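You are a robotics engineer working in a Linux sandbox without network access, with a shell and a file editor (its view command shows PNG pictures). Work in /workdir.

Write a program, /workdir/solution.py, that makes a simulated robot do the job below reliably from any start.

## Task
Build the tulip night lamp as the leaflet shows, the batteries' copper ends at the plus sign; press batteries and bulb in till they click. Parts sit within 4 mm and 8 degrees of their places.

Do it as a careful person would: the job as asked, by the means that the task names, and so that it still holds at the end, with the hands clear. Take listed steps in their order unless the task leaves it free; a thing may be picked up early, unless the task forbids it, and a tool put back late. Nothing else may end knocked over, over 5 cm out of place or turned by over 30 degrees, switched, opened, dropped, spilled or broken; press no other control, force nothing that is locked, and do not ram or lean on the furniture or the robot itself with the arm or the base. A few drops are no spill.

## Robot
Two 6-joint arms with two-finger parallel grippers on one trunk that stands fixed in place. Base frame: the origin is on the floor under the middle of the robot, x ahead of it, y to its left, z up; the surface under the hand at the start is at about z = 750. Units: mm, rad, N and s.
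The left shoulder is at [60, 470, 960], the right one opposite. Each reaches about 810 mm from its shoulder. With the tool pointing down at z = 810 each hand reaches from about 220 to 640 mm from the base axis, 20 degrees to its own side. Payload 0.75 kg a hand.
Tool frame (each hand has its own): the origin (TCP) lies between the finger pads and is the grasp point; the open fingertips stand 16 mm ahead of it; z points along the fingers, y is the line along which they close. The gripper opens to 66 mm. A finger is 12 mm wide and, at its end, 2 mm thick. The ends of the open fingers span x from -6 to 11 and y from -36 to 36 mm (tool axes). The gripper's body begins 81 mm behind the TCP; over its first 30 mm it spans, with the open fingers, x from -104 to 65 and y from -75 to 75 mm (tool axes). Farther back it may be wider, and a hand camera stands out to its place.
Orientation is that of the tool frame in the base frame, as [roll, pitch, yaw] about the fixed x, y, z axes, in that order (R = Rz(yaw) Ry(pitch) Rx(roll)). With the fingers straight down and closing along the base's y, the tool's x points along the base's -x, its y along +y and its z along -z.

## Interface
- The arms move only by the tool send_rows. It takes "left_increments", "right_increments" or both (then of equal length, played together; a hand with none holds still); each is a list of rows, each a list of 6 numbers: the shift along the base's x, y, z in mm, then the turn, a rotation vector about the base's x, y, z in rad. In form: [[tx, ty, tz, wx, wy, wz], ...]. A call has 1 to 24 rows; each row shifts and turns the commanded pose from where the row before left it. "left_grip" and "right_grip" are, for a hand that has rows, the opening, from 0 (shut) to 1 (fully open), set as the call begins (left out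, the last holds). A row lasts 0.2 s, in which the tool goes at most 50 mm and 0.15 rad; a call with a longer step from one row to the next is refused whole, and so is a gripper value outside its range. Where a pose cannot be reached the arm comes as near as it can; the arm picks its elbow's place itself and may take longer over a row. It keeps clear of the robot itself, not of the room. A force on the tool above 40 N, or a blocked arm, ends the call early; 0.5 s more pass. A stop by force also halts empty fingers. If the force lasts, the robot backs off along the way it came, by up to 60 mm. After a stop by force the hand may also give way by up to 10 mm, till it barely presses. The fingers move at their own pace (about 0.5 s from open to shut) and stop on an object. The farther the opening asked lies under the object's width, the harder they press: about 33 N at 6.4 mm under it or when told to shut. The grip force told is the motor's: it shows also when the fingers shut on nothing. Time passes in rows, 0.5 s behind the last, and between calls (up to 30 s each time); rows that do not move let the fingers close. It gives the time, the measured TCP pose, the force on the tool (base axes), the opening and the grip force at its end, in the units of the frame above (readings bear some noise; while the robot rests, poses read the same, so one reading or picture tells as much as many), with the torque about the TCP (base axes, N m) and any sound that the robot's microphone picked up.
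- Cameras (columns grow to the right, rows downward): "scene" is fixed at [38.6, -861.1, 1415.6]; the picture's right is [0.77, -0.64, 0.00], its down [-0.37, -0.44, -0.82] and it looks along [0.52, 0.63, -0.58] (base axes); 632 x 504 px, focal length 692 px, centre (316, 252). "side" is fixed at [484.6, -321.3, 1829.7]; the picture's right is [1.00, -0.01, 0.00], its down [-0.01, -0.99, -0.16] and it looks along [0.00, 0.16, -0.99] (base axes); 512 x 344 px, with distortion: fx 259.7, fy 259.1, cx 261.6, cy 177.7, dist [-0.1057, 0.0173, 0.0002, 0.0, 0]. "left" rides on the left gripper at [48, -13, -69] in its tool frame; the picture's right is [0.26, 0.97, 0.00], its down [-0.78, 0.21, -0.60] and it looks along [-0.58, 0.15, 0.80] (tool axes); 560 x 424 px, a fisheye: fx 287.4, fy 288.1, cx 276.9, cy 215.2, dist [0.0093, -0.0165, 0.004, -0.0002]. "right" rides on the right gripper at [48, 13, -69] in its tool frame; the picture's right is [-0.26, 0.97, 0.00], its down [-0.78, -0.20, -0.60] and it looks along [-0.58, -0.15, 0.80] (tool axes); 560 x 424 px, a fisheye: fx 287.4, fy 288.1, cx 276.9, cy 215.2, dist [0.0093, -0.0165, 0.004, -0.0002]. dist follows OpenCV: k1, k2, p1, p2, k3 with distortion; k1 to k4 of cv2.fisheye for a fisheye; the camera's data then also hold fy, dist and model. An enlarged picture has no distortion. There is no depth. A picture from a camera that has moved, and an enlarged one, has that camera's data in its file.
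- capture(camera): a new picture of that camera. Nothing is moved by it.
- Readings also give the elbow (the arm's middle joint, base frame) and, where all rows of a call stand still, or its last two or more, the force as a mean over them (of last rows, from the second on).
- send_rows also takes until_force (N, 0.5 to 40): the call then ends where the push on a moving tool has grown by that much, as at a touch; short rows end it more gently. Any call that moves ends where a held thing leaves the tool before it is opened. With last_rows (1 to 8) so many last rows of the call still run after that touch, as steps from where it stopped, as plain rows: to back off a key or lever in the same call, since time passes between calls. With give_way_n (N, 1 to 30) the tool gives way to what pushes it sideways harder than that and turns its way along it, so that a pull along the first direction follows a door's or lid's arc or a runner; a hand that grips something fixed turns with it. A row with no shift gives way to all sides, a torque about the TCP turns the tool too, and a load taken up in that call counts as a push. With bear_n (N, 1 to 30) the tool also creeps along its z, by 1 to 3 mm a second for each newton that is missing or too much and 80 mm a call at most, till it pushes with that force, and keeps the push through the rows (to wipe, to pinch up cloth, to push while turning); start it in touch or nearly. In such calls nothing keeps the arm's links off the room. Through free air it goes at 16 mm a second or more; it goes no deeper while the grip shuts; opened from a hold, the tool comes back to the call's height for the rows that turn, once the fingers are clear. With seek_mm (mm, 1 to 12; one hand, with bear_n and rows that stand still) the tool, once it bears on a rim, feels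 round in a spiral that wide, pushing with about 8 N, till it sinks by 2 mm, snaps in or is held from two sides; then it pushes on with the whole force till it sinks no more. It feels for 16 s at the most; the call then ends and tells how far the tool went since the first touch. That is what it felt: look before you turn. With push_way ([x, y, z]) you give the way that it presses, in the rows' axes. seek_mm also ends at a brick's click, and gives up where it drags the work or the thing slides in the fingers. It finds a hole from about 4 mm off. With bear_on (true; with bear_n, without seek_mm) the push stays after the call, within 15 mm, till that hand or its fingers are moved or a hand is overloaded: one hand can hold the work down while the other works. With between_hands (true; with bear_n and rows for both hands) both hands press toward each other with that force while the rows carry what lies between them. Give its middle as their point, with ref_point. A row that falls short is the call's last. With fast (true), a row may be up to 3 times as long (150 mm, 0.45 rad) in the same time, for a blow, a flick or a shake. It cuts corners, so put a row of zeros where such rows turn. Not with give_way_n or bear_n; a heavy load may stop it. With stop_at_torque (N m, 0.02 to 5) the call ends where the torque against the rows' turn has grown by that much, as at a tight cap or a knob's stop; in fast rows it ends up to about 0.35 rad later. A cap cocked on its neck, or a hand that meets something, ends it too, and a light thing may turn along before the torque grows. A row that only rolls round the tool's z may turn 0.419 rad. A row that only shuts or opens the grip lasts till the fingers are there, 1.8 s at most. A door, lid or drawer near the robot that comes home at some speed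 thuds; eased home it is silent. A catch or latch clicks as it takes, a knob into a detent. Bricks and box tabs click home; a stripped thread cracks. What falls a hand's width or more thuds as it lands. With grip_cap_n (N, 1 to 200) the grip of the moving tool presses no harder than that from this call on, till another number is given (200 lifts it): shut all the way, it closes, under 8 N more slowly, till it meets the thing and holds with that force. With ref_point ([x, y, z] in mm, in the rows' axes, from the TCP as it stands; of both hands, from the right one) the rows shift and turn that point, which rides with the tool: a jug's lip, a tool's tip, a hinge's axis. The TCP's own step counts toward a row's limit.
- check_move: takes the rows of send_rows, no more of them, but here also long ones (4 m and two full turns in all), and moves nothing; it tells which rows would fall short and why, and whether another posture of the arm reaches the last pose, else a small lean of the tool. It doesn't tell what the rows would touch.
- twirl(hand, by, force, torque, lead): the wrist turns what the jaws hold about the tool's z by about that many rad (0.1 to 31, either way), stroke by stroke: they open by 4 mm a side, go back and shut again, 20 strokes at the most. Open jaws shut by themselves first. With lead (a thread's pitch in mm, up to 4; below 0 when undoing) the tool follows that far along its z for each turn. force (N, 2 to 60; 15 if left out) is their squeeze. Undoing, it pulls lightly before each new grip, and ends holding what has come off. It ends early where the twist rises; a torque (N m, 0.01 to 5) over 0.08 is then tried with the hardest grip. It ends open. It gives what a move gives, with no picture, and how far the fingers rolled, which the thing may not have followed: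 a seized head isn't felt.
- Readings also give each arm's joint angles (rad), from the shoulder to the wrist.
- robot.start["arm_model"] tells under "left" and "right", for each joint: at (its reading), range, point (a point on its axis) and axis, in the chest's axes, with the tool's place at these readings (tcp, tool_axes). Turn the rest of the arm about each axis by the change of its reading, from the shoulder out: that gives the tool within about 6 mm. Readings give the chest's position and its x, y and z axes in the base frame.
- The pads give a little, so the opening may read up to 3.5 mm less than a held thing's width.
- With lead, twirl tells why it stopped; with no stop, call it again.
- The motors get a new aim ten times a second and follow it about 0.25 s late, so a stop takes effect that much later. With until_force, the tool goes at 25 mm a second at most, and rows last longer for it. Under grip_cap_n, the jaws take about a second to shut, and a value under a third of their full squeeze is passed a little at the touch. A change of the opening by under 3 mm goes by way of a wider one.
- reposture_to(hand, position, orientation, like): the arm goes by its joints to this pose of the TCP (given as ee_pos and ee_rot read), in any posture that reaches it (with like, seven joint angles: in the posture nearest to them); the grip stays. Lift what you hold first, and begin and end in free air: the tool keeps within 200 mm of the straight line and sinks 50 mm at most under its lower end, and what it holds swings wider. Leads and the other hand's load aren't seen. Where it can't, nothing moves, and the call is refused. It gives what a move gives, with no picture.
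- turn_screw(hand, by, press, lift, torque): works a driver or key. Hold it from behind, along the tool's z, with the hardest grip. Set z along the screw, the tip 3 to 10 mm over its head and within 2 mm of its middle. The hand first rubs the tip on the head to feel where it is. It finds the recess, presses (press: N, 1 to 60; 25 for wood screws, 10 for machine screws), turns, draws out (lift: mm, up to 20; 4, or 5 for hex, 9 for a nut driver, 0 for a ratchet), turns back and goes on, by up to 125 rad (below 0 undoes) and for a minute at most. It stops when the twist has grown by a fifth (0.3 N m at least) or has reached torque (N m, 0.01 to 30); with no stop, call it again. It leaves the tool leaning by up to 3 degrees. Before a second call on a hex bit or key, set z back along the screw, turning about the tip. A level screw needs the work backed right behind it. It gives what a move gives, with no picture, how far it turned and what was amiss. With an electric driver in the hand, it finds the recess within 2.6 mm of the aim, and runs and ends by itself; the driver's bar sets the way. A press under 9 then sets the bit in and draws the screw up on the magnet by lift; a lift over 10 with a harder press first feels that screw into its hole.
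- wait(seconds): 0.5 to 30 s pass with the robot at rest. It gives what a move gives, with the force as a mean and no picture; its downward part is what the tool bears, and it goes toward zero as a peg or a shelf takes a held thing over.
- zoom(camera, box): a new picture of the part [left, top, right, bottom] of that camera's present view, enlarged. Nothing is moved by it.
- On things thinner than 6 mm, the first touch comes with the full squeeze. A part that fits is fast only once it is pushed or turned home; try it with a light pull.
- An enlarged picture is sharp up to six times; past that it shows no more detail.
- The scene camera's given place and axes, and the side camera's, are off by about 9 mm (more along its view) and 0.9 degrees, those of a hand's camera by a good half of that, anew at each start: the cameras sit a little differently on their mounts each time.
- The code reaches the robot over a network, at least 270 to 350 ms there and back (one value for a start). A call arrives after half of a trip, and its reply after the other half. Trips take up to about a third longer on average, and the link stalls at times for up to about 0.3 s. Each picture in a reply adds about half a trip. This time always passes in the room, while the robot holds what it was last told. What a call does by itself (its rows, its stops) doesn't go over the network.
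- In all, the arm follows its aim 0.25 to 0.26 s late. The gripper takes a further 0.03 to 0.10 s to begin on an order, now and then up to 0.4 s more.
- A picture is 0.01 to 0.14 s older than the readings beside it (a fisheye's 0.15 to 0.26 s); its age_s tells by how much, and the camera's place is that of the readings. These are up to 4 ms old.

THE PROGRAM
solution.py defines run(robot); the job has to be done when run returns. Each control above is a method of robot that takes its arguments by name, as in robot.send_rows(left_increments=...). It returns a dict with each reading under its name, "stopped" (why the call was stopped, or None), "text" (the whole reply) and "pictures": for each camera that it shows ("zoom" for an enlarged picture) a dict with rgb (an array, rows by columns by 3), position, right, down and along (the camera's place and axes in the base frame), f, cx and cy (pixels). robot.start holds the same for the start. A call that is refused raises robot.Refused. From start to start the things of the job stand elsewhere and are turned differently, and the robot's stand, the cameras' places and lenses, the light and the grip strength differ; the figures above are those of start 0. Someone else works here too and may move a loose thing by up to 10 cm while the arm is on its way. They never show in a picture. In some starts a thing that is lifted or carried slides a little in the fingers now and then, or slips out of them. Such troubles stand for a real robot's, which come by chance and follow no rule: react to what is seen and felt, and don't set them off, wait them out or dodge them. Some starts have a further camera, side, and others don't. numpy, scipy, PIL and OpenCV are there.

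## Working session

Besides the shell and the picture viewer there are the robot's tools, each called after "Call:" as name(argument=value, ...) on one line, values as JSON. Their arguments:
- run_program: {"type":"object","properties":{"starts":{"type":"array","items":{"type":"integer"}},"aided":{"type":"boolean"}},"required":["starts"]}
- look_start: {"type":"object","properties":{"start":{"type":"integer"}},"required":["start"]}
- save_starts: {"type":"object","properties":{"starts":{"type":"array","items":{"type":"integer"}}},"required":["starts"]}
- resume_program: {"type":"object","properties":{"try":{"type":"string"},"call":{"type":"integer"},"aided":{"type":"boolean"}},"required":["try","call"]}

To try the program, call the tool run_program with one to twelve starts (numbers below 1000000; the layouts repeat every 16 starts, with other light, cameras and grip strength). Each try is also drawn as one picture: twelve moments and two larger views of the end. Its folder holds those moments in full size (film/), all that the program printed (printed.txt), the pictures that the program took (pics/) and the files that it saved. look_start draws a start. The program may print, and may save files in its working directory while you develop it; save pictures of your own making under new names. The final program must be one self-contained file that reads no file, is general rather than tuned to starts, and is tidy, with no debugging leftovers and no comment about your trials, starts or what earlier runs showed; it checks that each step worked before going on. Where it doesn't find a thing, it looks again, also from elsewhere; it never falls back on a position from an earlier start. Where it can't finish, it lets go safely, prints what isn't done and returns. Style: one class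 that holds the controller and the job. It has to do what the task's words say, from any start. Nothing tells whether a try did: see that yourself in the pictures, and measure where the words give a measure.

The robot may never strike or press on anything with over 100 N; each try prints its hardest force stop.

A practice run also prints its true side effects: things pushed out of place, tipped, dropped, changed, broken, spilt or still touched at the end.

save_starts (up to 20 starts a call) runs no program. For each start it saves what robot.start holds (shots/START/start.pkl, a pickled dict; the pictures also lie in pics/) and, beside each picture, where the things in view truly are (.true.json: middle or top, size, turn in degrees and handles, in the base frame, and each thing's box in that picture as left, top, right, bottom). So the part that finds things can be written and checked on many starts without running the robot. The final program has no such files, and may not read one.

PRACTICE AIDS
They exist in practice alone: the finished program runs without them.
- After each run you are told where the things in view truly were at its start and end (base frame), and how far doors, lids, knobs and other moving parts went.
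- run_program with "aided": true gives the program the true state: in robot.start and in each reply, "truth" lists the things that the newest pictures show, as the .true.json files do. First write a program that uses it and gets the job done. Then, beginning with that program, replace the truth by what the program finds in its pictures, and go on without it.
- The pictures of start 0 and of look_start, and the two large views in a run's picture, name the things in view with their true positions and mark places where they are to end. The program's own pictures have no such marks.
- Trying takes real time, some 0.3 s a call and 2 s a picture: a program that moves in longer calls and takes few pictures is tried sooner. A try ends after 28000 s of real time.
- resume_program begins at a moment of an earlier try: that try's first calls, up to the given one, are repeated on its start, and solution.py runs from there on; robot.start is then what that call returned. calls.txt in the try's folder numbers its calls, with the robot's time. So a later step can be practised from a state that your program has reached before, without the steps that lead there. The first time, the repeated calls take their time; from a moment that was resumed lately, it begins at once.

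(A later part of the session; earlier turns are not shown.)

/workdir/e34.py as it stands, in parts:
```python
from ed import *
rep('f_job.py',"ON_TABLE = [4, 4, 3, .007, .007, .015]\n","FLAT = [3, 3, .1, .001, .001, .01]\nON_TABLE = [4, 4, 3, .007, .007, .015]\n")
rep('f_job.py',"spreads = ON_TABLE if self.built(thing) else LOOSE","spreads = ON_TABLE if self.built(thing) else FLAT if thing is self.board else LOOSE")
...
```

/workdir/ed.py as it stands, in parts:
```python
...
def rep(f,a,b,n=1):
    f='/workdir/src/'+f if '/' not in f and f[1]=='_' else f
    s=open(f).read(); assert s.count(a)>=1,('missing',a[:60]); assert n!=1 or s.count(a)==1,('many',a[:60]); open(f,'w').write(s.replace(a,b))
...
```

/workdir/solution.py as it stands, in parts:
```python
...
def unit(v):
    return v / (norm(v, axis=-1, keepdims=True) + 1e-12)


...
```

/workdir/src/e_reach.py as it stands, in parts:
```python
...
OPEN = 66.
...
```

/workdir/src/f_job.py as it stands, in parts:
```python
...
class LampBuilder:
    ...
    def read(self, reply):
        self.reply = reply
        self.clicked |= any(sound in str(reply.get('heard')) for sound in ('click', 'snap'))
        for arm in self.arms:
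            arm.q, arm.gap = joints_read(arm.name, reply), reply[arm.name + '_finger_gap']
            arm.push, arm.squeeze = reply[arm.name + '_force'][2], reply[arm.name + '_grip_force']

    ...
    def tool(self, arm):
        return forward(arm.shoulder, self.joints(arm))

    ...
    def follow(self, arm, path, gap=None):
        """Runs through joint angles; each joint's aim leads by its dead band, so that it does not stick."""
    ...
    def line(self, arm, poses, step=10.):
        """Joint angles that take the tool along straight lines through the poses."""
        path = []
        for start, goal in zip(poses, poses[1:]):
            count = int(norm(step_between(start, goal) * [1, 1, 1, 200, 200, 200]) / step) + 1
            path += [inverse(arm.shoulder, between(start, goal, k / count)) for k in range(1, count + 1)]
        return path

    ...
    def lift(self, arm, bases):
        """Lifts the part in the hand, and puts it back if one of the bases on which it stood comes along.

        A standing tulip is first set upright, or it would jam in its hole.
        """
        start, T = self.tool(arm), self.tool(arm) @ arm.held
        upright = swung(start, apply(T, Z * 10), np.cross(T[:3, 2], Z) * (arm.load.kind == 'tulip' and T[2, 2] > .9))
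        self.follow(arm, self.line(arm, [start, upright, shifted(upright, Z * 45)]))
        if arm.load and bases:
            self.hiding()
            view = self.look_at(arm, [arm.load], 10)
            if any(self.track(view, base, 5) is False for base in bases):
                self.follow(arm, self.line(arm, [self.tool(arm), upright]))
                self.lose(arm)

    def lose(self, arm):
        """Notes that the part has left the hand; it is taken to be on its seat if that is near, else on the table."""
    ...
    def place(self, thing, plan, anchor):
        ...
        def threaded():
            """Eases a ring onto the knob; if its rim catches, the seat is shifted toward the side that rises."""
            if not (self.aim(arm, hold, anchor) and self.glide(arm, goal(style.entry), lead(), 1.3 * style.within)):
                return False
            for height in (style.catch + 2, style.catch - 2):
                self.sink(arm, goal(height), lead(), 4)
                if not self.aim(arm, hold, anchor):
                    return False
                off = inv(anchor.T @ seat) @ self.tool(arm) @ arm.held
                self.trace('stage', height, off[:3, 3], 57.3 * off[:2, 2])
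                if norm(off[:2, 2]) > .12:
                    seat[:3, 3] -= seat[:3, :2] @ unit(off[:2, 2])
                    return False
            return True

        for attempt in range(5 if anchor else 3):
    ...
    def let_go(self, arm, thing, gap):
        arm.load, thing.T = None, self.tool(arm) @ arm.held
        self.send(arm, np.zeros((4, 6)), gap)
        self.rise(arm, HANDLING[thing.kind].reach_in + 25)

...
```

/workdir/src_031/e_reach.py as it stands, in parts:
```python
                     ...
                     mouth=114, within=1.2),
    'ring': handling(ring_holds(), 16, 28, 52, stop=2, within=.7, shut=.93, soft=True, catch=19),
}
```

```bash
cd /workdir; cat src/e_reach.py; cat trace.py
```

```text
# ---------------------------------------------------------------- the gripper and the room around it

OPEN = 66.
FINGER = [np.array([(x, y, z) for z, across, through in sections for x in across for y in through], float)
          for sections in ([(16, (-5, 10), (0, 2.5)), (-32, (-21, 20), (5.5, 24)), (-54, (-26, 22), (8, 25))],
                           [(-34, (0, 22), (5.5, 24)), (-42, (0, 28), (6, 25)), (-50, (0, 28), (7, 25)),
                            (-66, (-24, 21), (8, 25))])]


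def blend(points, count):
    """Points along all straight lines between the given ones."""
    share = np.linspace(0, 1, count)[:, None, None, None]
    return (points[:, None] * share + points[None] * (1 - share)).reshape(-1, points.shape[1])


def finger_mask(lens, mount, gap, size):
    """The pixels of a hand's camera that its fingers or its lens's rim cover."""
    mask = np.ones(size, np.uint8)
    cv2.circle(mask, tuple(int(c) for c in lens.centre), 296, 0, -1)
    for corners, side in product(FINGER, (-1, 1)):
        pixels = project(lens, apply(inv(mount), blend((corners + Y * gap / 2) * (1, side, 1), 7)))
        cv2.fillConvexPoly(mask, cv2.convexHull(np.round(pixels).astype(np.int32)), 1)
    return cv2.dilate(mask, np.ones((5, 5), np.uint8)).astype(np.float32)


@lru_cache
def gripper(hand, gap):
    """Balls (x, y, z, radius) that fill the gripper, in the tool's axes."""
    finger = []
    for back in (1, 4, 8, 13, 20, 30, 42, 58, 76):
        inner, outer = .117 * back, min(2.2 + .47 * back, 26)
        r = (outer - inner) / 2
        row = np.linspace(max(-5.5 - .29 * back, -25) + r, min(10.5 + .22 * back, 26) - r, 5 if back < 10 else 3)
        finger += [(x, gap / 2 + inner + r, 16 - back, r) for x in row]
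    body = [(x, y, -92, 14) for x in (-10, 10) for y in range(-63, 64, 21)]
    body += [(x, y, z, 19) for x, z in ((-50, -116), (-72, -119), (-89, -109)) for y in (-10, 10)]
    body += [(x, 13 if hand == 'right' else -13, z, r) for x, z, r in ((51, -80, 16), (30, -87, 10))]
    body += [(-10, 0, -120, 32), (-6, 0, -160, 38), (0, 0, -200, 42)]
    return np.vstack([finger, np.array(finger) * (1, -1, 1, 1), body])


def arm_balls(shoulder, tools, balls):
    """For each tool pose, the tool's balls and those of the forearm, in the base frame."""
    q = inverse(shoulder, tools)
    elbows = shoulder + Rotation.from_euler('ZY', q[:, :2]).apply(UPPER_ARM)
    forearm = np.linspace(tools[:, :3, 3] - HAND * tools[:, :3, 2], elbows, 6, axis=1)[:, 1:]
    centres = np.concatenate([balls[..., :3] @ tools[:, :3, :3].swapaxes(1, 2) + tools[:, None, :3, 3], forearm], 1)
    sizes = np.c_[np.broadcast_to(balls[..., 3], (len(q), balls.shape[-2])), np.full((len(q), 5), 42)]
    return np.dstack([centres, sizes])


def room(balls, things, floor=TABLE, enough=30.):
    """Each ball's gap to the floor and the things, as far as it is not more than enough."""
    centres, sizes = balls[..., :3].reshape(-1, 3), balls[..., 3].ravel()
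    gaps = np.minimum(centres[:, 2] - sizes - floor, enough)
    for thing in things:
        hull = apply(thing.T, thing.shape.hull)
        close = np.flatnonzero(np.maximum(hull.min(0) - centres, centres - hull.max(0)).max(1) < gaps + sizes)
        local = apply(inv(thing.T), centres[close])
        for part in thing.shape.pieces if len(close) else []:
            near = norm(local - part.centre, axis=1) - part.radius < gaps[close] + sizes[close]
            gaps[close[near]] = np.minimum(gaps[close[near]], distance(part, local[near]) - sizes[close[near]])
    return gaps.reshape(balls.shape[:-1])


def strain(shoulder, T, leeway=0.):
    """How awkward a tool pose is for an arm; infinite means out of reach, by more than the leeway in rad."""
    q = inverse(shoulder, T)
    stretch = norm(T[..., :3, 3] - HAND * T[..., :3, 2] - shoulder, axis=-1)
    spare = np.minimum(q - LOWEST, HIGHEST - q)
    cost = ((np.maximum(0, stretch - 555) / 25) ** 2 + 2 * (np.maximum(0, 1 - spare / .35) ** 2).sum(-1)
            + .1 * q[..., 3] ** 2 + .05 * q[..., 5] ** 2)
    return np.where((stretch > 595 + 100 * leeway) | (spare.min(-1) < -leeway), np.inf, cost)


def dead_band(shoulder, q):
    """How far each joint's aim runs ahead of it before it moves."""
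    T, _, points = chain(shoulder, q)
    lever = np.hypot(*(points[3] + 80 * T[:3, 2] - shoulder)[:2])
    return np.array([3, 6 + lever / 52, 6.2, 3.8, 4, 2.6]) / 1000


def slant(shoulder, T):
    """A way down to a pose on which none of the three big joints rests: the joints' rates and the shift."""
    J = jacobian(shoulder, inverse(shoulder, T), T[:3, 3] - HAND * T[:3, 2])[:3, :3]
    levers = norm(J, axis=0)
    down = np.linalg.solve(J, -Z) * levers
    rates = np.where(down < -1e-6, -1, 1) * np.maximum(abs(down), .3) / levers
    return rates, J @ rates


def sweep(shoulder, vias, step):
    """Joint angles through the vias, setting off and stopping gently, with at most step mm from one to the next."""
    path = []
    for a, b in zip(vias, vias[1:]):
        poses = [forward(shoulder, q) for q in np.linspace(a, b, 7)]
        length = 6 * max(norm(step_between(A, B) * [1, 1, 1, 260, 260, 260]) for A, B in zip(poses, poses[1:]))
        count = int(np.ceil(length / step)) + 2 if length > .1 else 0
        pace = np.minimum(np.minimum(np.arange(count), np.arange(count)[::-1]) + 1, 3)
        path += [a + (b - a) * share for share in np.cumsum(pace) / max(1, pace.sum())]
    return path


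# ---------------------------------------------------------------- ways to hold the parts


def holds(width, point, depth, leans, openings=(12, 6), headings=(0,)):
    """Tool poses in a part's frame that pinch it at a point, so deep along the fingers.

    At a lean of 0 the fingers point down the part's axis; a positive lean lowers the camera. Each lean, in
    degrees, comes with its cost.
    """
    found = []
    for (lean, cost), (rank, opening), heading in product(leans.items(), enumerate(openings), headings):
        R = rot(Z * np.radians(heading)) @ rot(-Y * np.radians(lean)) @ DOWN
        found.append(Record(T=pose(R, point - R @ (2.5, 0, depth)), point=point, width=width,
                            gap=min(OPEN, width + opening), cost=cost + 1.5 * rank))
    return found


def handling(ways, reach_in, entry, hover, mouth=0, stop=-2, push=0, within=1., squeeze=200, shut=0., give=6,
             soft=False, catch=0):
    """How a part is handled.

    The fingers go reach_in mm straight down around it. It is carried to its seat no lower than hover mm above it,
    begins to enclose other parts at the height mouth, goes straight down from the height entry and is aimed at
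    the height stop. push is the most force its click may take, and it has to be within so many mm of the seat's
    axis. The fingers press with at most squeeze N and shut to a share of its width; the opening may then read
    give mm less than that width. A soft part is squashed. Within catch mm of its seat it is never drawn back.
    """
    return Record(holds=ways, reach_in=reach_in, entry=entry, hover=hover, mouth=mouth, stop=stop, push=push,
                  within=within, squeeze=squeeze, shut=shut, give=give, soft=soft, catch=catch)


STEEP_LEANS = (45, 14), (135, 14), (150, 12), (180, 10), (200, 11)


def battery_holds():
    return [hold for tilt, depth in ((0, 11), (15, 12), (30, 13.5), (45, 15))
            for hold in holds(14, Z * 0, depth, {lean + way * tilt: (tilt / 25) ** 2
                                                 for lean in (-90, 90) for way in (-1, 1)})]


def bulb_holds():
    """The bulb is pinched by its glass; in a tight spot by the very fingertips, at a finely chosen lean."""
    usual = {45: 1, 55: 0, 65: .2, 75: 1, 90: 1.5, 110: 1, 130: 2, -45: 4, -60: 3, -75: 2.5, -90: 1.5, -110: 1, -130: 2}
    fine = {side * lean: 4 for side in (-1, 1) for lean in range(78, 123, 4)}
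    return holds(16, Z * 35, 12.5, usual) + holds(16, Z * 36, 13.7, fine, (7,))


def ring_holds():
    """The ring is pinched across its tube, beside the bow, or less well across tube and bow.

    The steep leans serve to turn it over by way of its side.
    """
    usual = [hold for tilt, depth, cost in ((0, 10.5, 0), (15, 12, .2), (30, 14, 2))
             for width, y, headings, extra in ((26, 2.5, (90, 270), 0), (34, -4.5, (0, 180), 2.5))
             for hold in holds(width, np.array([0, y, 8]), depth, {-tilt: 1.5 * cost + extra, tilt: cost + extra},
                               (13, 7), headings)]
    return usual + [hold for (side, heading), (lean, depth) in product(((-1, 90), (1, 270)), STEEP_LEANS)
                    for hold in holds(26, Z * 7, depth, {side * lean: 9}, (11,), (heading,))]


STRADDLES = holds(16, Z * 15, 16, {0: 0, 12: .5, 24: 1.5}, (4,), range(0, 360, 20))
TULIP_LEANS = {0: .6, 15: .1, 25: 0, 33: .1, 40: .5, 48: 2.5, 57: 4, 70: 6}
HANDLING = {
    'battery': handling(battery_holds(), 14, 14, 45, push=30, within=.6),
    'deck': handling(holds(55.6, Z * 16, 10, {0: .3, 12: 0, 24: .5, 36: 2}, (11,), range(0, 120, 15)), 18, 16, 40),
    'bulb': handling(bulb_holds(), 14, 17, 42, push=30),
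    'tulip': handling(holds(25, Z * 91, 7, TULIP_LEANS, (11, 5)), 26, 26, 134, mouth=110,
                      squeeze=12, give=17, soft=True),
    'dome': handling(holds(15.8, Z * 157, 7, {0: 1, 12: .3, 22: 0, 32: .4, 42: 1.5}, (20,)), 22, 12, 138,
                     mouth=114, within=1.2),
    'ring': handling(ring_holds(), 16, 28, 52, stop=1, within=.7, squeeze=4, shut=.85, soft=True, catch=19),
}
import pickle, time, traceback
np.set_printoptions(precision=1,suppress=True,linewidth=200,legacy='1.25')
KIND={'wooden lamp foot':'foot','green moss deck':'deck','pink chenille tulip':'tulip','clear dome':'dome','pink bow ring':'ring','teal battery':'battery','plug-in bulb':'bulb','tulip board':'board'}
LOG=open('log.txt','w'); MAXFINDS=10; MAXSURVEY=26
DEG=np.array([1,1,1,57.3,57.3,57.3])
class Spy:
    def __init__(s,robot): s.r=robot; s.start=robot.start; s.Refused=robot.Refused; s.n=0; s.truth=robot.start.get('truth',[]); s.clock=0
    def __getattr__(s,k):
        def call(**a):
            r=getattr(s.r,k)(**a); s.n+=1; s.clock=r.get('clock',s.clock)
            if r.get('pictures') and 'truth' in r: s.truth=r['truth']
            return r
        return call
def drawn(r,i=0,size=360):
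    v,e=r.scaled[i],r.edges[i]; k=max(1,int(900/v.tone.shape[0]))
    im=cv2.resize((255*(np.clip(v.tone,0,255)/255)**.8).astype(np.uint8),None,fx=k,fy=k,interpolation=cv2.INTER_CUBIC)
    if e is None: return cv2.resize(im,(size,size))
    uv=pixels_of(v,apply(shifted(r.T,r.slips[i]),e.points))
    c=((uv.min(0)+uv.max(0))/2*k); q=max(np.ptp(uv,axis=0).max()*k*.7,30); z=size/2/q
    im=cv2.warpAffine(im,np.array([[z,0,size/2-c[0]*z],[0,z,size/2-c[1]*z]]),(size,size),flags=cv2.INTER_LINEAR)
    for p,g in zip(uv,e.good): cv2.circle(im,tuple(int(round(x)) for x in (((p+.5)*k-.5)-c)*z+size/2),1,(0,255,255) if g else (255,0,0),-1)
    return im
Base=LampBuilder
class Dev(Base):
    def __init__(s,robot):
        s.spy=Spy(robot); global RESUME; RESUME=None
        if robot.start['clock']>1:
            import glob
            q=np.r_[joints_read('right',robot.start),joints_read('left',robot.start)]
            c=[(np.abs(np.concatenate([a['q'] for a in pickle.load(open(f,'rb'))['arms']])-q).max(),-int(f.split('/')[3][:3]),f) for f in glob.glob('/workdir/runs/*/state_*.pkl') if int(f.split('/')[3][:3])>=15]
            RESUME=min(c,key=lambda x:(round(x[0],3),x[1]))[2]; print(RESUME,min(c)[0],file=LOG)
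        if RESUME: s.spy.start=dict(robot.start,pictures=pickle.load(open('/workdir/shots/0/start.pkl','rb'))['pictures'])
        s.views=[]; s.k=0; Base.__init__(s,s.spy); Dev.me=s
    def say(s,*a): print('[%d %.0fs]'%(s.spy.n,s.spy.clock),*a,flush=True,file=LOG)
    def versus(s,kind,T):
        c=apply(T,SHAPES[kind].middle); t=[t for t in s.spy.truth if KIND.get(t['name'])==kind.replace('lamp','foot')]
        if not t: return ''
        t=min(t,key=lambda t:np.linalg.norm(t['centre']-c)); return 'vs %s'%(c-t['centre'])
    def save(s,tag,r):
        s.k+=1; im=drawn(r); cv2.putText(im,'%d %s %.2f'%(s.spy.n,tag,r.share),(4,14),0,.5,(255,255,0)); cv2.imwrite('f%03d_%03d_%s.jpg'%(s.spy.n,s.k,tag.replace(' ','_')),im[...,::-1])
    def trace(s,tag,*a):
        if tag=='send':
            arm,rows=a; r=s.reply; rest=r['text']
            snd=[l for l in rest.split('\n') if 'heard' in l.lower()]
            if r['stopped'] or snd: s.say('  !',arm.name,str(r['stopped'])[:90],r.get('heard'),'F',np.array(r[arm.name+'_force']))
            if getattr(s,'loud',0): s.say('    mv',arm.name[0],np.sum(rows,0)*DEG,'->',s.tool(arm)[:3,3],'F',np.array(r[arm.name+'_force']),'gap %.1f'%arm.gap,'g%.1f'%r[arm.name+'_grip_force'])
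        elif tag=='look':
            v=a[0]; s.views.append(dict(n=s.spy.n,hand=v.arm.name,q=v.q,T=v.T,gap=v.arm.gap,error=v.arm.error,truth=s.spy.truth,things=[(t.kind,t.T) for t in s.things],held=[(a.name,a.held) for a in s.arms if a.load]))
        elif tag=='fit':
            why,t,r=a; s.say('fit',why,t.kind,'%.2f'%r.share,'moved',step_between(t.T,r.T)*DEG,s.versus(t.kind,r.T)); s.save(why+' '+t.kind,r)
        elif tag=='tip':
            if norm(a[0])>1.5: s.say(tag,a[0])
        elif tag=='landmark': s.say(tag,a[0],[('%.2f'%r.share,r.T[:3,3]) for r,v in a[1]])
        elif tag=='candidates':
            s.say(tag,a[0],[('%.2f'%r.share,apply(r.T,SHAPES[a[0]].middle)) for r in a[1]])
            for r in a[1][:STOCK.get(a[0],1)+1]: s.save('cand '+a[0],r)
        elif tag=='plan':
            t,p=a; s.say('plan',t.kind,t.T[:3,3],p.arm.name,'cost %.1f'%p.cost,'final' if p.final else 'via %s'%p.goal[:3,3],'lean %.0f'%np.degrees(np.arctan2(-p.hold.T[2,0],-p.hold.T[2,2])),'gap %.0f'%p.gap)
        else: s.say(tag,*[round(float(x),2) if isinstance(x,(float,np.floating)) else x for x in a])
    def take_stock(s):
        if RESUME: return s.restore()
        Base.take_stock(s)
        for a in s.arms: s.say(a.name,a.error*([57.3]*6+[1]*3+[57.3]*3+[1]*3))
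        s.say('things',' '.join('%s%s'%(t.kind,t.T[:3,3].round()) for t in s.things)); s.say('cpu',time.process_time())
    def pick(s,*a):
        s.loud=1; r=Base.pick(s,*a); s.loud=0; s.say('picked',r); return r
    def place(s,*a):
        s.loud=1; r=Base.place(s,*a); s.loud=0; s.say('placed',r); return r
    def install(s,t,*a):
        done=[d for d in getattr(s,'done',[]) if d.kind==t.kind]
        if done:
            s.done=[d for d in s.done if d is not done[0]]; s.lamp.append(done[0]); return
        s.dump(); s.finds=0; s.say('=== install',t.kind)
        return Base.install(s,t,*a)
    def find(s,t):
        s.finds=getattr(s,'finds',0)+1
        if s.finds>MAXFINDS: raise Exception('dev abort')
        return Base.find(s,t)
    def survey(s,arms):
        for v in Base.survey(s,arms):
            s.surveys=getattr(s,'surveys',0)+1
            if s.surveys>MAXSURVEY: raise Exception('dev abort')
            yield v
    def undone(s):
        traceback.print_exc(file=LOG); return Base.undone(s)
    def set_right(s,*a):
        s.loud=1; s.say('square up'); r=Base.set_right(s,*a); s.loud=0; return r
    def dump(s):
        pickle.dump(dict(arms=[{k:v for k,v in vars(a).items() if k not in('other','load')} for a in s.arms],rng=s.random,things=[(t.kind,t.T,([i for i,p in enumerate(s.lamp) if t is p]+[0])[0]) for t in s.things]),open('state_%03d.pkl'%s.spy.n,'wb'))
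    def restore(s):
        st=pickle.load(open(RESUME,'rb')); s.spy.n=int(RESUME[-7:-4]); s.random=st['rng']
        for a,d in zip(s.arms,st['arms']): vars(a).update(d)
        s.read(s.spy.start); s.things=[new_thing(k,T) for k,T,_ in st['things']]; s.foot=(s.of_kind('foot')+s.of_kind('lamp'))[0]; s.board=s.of_kind('board')[0]; s.lamp=[s.foot]; s.floor=TABLE+12
        s.foot.kind,s.foot.shape='foot',SHAPES['foot']
        s.done=[t for i,t in sorted(((x[2],t) for x,t in zip(st['things'],s.things) if x[2]),key=lambda p:p[0])]
LampBuilder=Dev
plain=run
def run(robot):
    try: plain(robot)
    except Exception: print(traceback.format_exc()[-60:]); traceback.print_exc(file=LOG)
    Dev.me.say('end cpu',time.process_time()); pickle.dump(Dev.me.views,open('views.pkl','wb'))
```

```bash
cd /workdir; cat > e35.py <<'EOF'
from ed import *
rep('e_reach.py',"shut=.85","shut=.93")
rep('f_job.py',"""                self.follow(arm, self.line(arm, [self.tool(arm), upright]))
                self.lose(arm)
""","""                self.follow(arm, self.line(arm, [self.tool(arm), upright]))
                self.let_go(arm, arm.load, min(OPEN, arm.gap + 22))
""")
rep('f_job.py',"""                    seat[:3, 3] -= seat[:3, :2] @ unit(off[:2, 2])
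                    return False
""","""                    seat[:3, 3] -= seat[:3, :2] @ unit(off[:2, 2])
                    self.lift(arm, [anchor])
                    return False
""")
EOF
python3 e35.py; python3 build.py trace.py; python3 -c "import ast;ast.parse(open('solution.py').read())"; cat x_thread.py | head -80; tail -30 runs/033_start154/log.txt | cut -c1-200
```

```text
VAR=[('A',24.2,4),('B',22.,4),('C',23.,2.5)]
def grip(s,arm,style,gap):
    if not style.catch: return Base.grip(s,arm,style,gap)
    name,g,cap=s.var; gap=gap/style.shut+g-26
    stopped=s.send(arm,np.zeros((8,6)),gap,grip_cap_n=cap); n=0
    while stopped and n<3:
        n+=1; stopped=s.send(arm,np.zeros((6,6)),None if slipped(stopped) else gap)
def tr(s,k='ring'):
    t=[t for t in s.spy.truth if k in t['name']]
    return '(z%.0f t%s)'%(t[0]['centre'][2],t[0]['tilt']) if t else '()'
oldtrace=Dev.trace
def trace(s,tag,*a):
    oldtrace(s,tag,*a)
    if hasattr(s,'rec'):
        if tag=='stage': s.rec.append('st%d h%.1f t%.0f'%(a[0],a[1][2],norm(a[2])))
        if tag=='sunk': s.rec.append('sunk%.1f F%.0f'%(a[0],s.arms[0].push))
        if tag=='seated': s.rec.append('s%.1f/%.0f'%a[1:3]+tr(s))
def let_go(s,arm,thing,gap):
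    if not getattr(s,'keep',0): return Base.let_go(s,arm,thing,gap)
    s.keep=0
    for k in range(4): s.nudge(arm,Z*8)
    s.look_at(arm,[thing],10); s.rec.append('up'+tr(s)+tr(s,'clear dome')); s.rise(arm,30); s.look_at(arm,[thing],30); s.rec.append(tr(s,'clear dome'))
def build(s):
    s.take_stock(); deck,dome,ring=(s.loose(k) for k in ('deck','dome','ring')); k0=int(s.spy.start['left_ee_pos'][2]*10)%3
    s.install(deck,s.foot,pose(p=Z*30)); s.foot.kind,s.foot.shape='lamp',SHAPES['lamp']; s.install(dome,s.foot,pose(p=Z*34.7))
    dome.T=pose(frame(dome.T[:3,2],s.foot.T[:3,0]),dome.T[:3,3]); seat=pose(p=Z*143)
    for k in range(3):
        s.finds=0; s.var=VAR[(k0+k)%3]; ring.failures=[]; ring.seat=dome.T@seat
        for _ in range(3):
            s.find(ring); p=s.choose(ring,dome.T@seat); s.trace('plan',ring,p); s.rec=[]
            ok=s.pick(ring,p)
            if not ok: s.say('####',s.var[0],'P-')
            elif p.final: break
            else: s.place(ring,p,None)
        else: return
        for j in range(3):
            if not p.arm.load: break
            s.rec=[s.var[0],'%.1f/%.1f'%(p.arm.gap,p.arm.squeeze)]; s.keep=not(k==2 and j==2); p.goal=dome.T@seat
            s.place(ring,p,dome); s.say('####',*s.rec)
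        s.keep=0
        if p.arm.load: s.set_down(p.arm)
Dev.build=build; Dev.grip=grip; Dev.trace=trace; Dev.let_go=let_go
[207 385s]     mv r [ 146.2  478.9 -302.1    0.8  -27.5   28.4] -> [ 410.8   10.4 1053.5] F [1.2 1.9 3.1] gap 39.0 g0.0
[208 389s]     mv r [ 146.2  478.9 -302.1    0.8  -27.5   28.4] -> [435.3  45.6 790.4] F [2.1 1.  2.3] gap 39.0 g0.0
[209 389s] fit track ring 0.77 moved [-1.4  0.8  0.2 -0.1 -0.1 -0.1] vs [-1.7  3.1  1.1]
[209 389s] fit track board 0.53 moved [-1.5 -1.8 -0.  -0.  -0.   0.2] vs [-0.4  0.6 -0. ]
[210 393s]     mv r [-7.  19.5 14.5  2.3 -0.7  4. ] -> [430.1  67.3 805.7] F [1.5 2.6 3.1] gap 39.0 g0.1
[211 394s]     mv r [-4.3 -1.9 -9.6  0.   0.   0. ] -> [425.3  64.9 795. ] F [1.8 2.2 2.1] gap 39.0 g0.1
[212 396s]     mv r [ 0.4  0.6 -7.9  0.   0.   0. ] -> [424.8  64.5 787.4] F [-0.2 -0.6  2. ] gap 39.0 g0.0
[213 397s]     mv r [ 0.9  1.  -8.1  0.   0.   0. ] -> [424.6  63.7 776.5] F [-4.8 -9.9  4.5] gap 38.8 g0.0
[214 400s]     mv r [0. 0. 0. 0. 0. 0.] -> [425.8  65.2 776.6] F [-2.6 -3.4  3.5] gap 31.1 g1.8
[215 402s]     mv r [0. 0. 0. 0. 0. 0.] -> [425.9  65.2 776.6] F [-1.7 -4.1  3.3] gap 39.1 g0.1
[216 404s]     mv r [ 3.3  6.9 66.1  2.  -0.9 -0.1] -> [423.5  66.  809.3] F [ 0.3 -0.6 -3.3] gap 39.2 g0.1
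[216 404s] picked False
[216 404s] #### C P-
[218 407s] fit find ring 0.88 moved [-1.6  4.4 -1.1 -0.  -0.4 11.6] vs [-0.8  3.7  0. ]
[222 421s] fit track ring 0.77 moved [-0.7 -1.5  0.1  0.1  0.4  0.3] vs [-1.4  2.1  0.1]
[222 421s] plan ring [425.3  69.5 756.9] right cost 5.1 final lean -30 gap 39
[223 423s] unfolded [ 0.9  0.9  1.   0.2  1.2 -1.7] [ 0.9  0.8  1.   0.2  1.2 -1.7]
[224 428s]     mv r [ 40.4  55.6 -42.8  -3.4 -47.5  67.6] -> [430.6  59.9 815.3] F [1.5 2.2 2.5] gap 39.3 g0.1
[225 428s] fit track ring 0.90 moved [ 0.9  1.3  0.9 -0.3  0.   0. ] vs [-0.5  3.5  1. ]
[225 428s] fit track board 0.00 moved [0. 0. 0. 0. 0. 0.] vs [1.2 1.4 0. ]
[226 431s]     mv r [ -6.8   5.8 -12.7  -2.9  -2.1  -1.5] -> [424.4  65.  801.5] F [1.  2.5 3. ] gap 39.3 g0.1
[227 432s]     mv r [-2.6  1.4 -7.   0.   0.   0. ] -> [421.2  65.4 794.2] F [0.6 0.2 2.2] gap 39.3 g0.0
[228 434s]     mv r [ 0.1  1.1 -8.7  0.   0.   0. ] -> [420.4  64.9 783. ] F [-2.1 -4.2  2.3] gap 39.3 g0.0
[229 435s]     mv r [ 0.9  1.6 -6.3  0.   0.   0. ] -> [419.7  64.5 774.9] F [-4.5 -8.6  1.9] gap 39.3 g0.0
[230 438s]     mv r [0. 0. 0. 0. 0. 0.] -> [421.9  66.3 775.3] F [-1.  -0.3  2.6] gap 30.9 g2.0
[231 440s]     mv r [0. 0. 0. 0. 0. 0.] -> [421.2  66.3 774.9] F [-2.3 -5.1  1.7] gap 39.3 g0.0
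[232 442s]     mv r [ 3.5  7.1 66.   2.  -0.9 -0. ] -> [420.3  68.7 808.9] F [-0.1 -1.3 -2.6] gap 39.2 g1.1
[232 442s] picked False
[232 442s] #### C P-
[235 455s] end cpu 50.814669125
```

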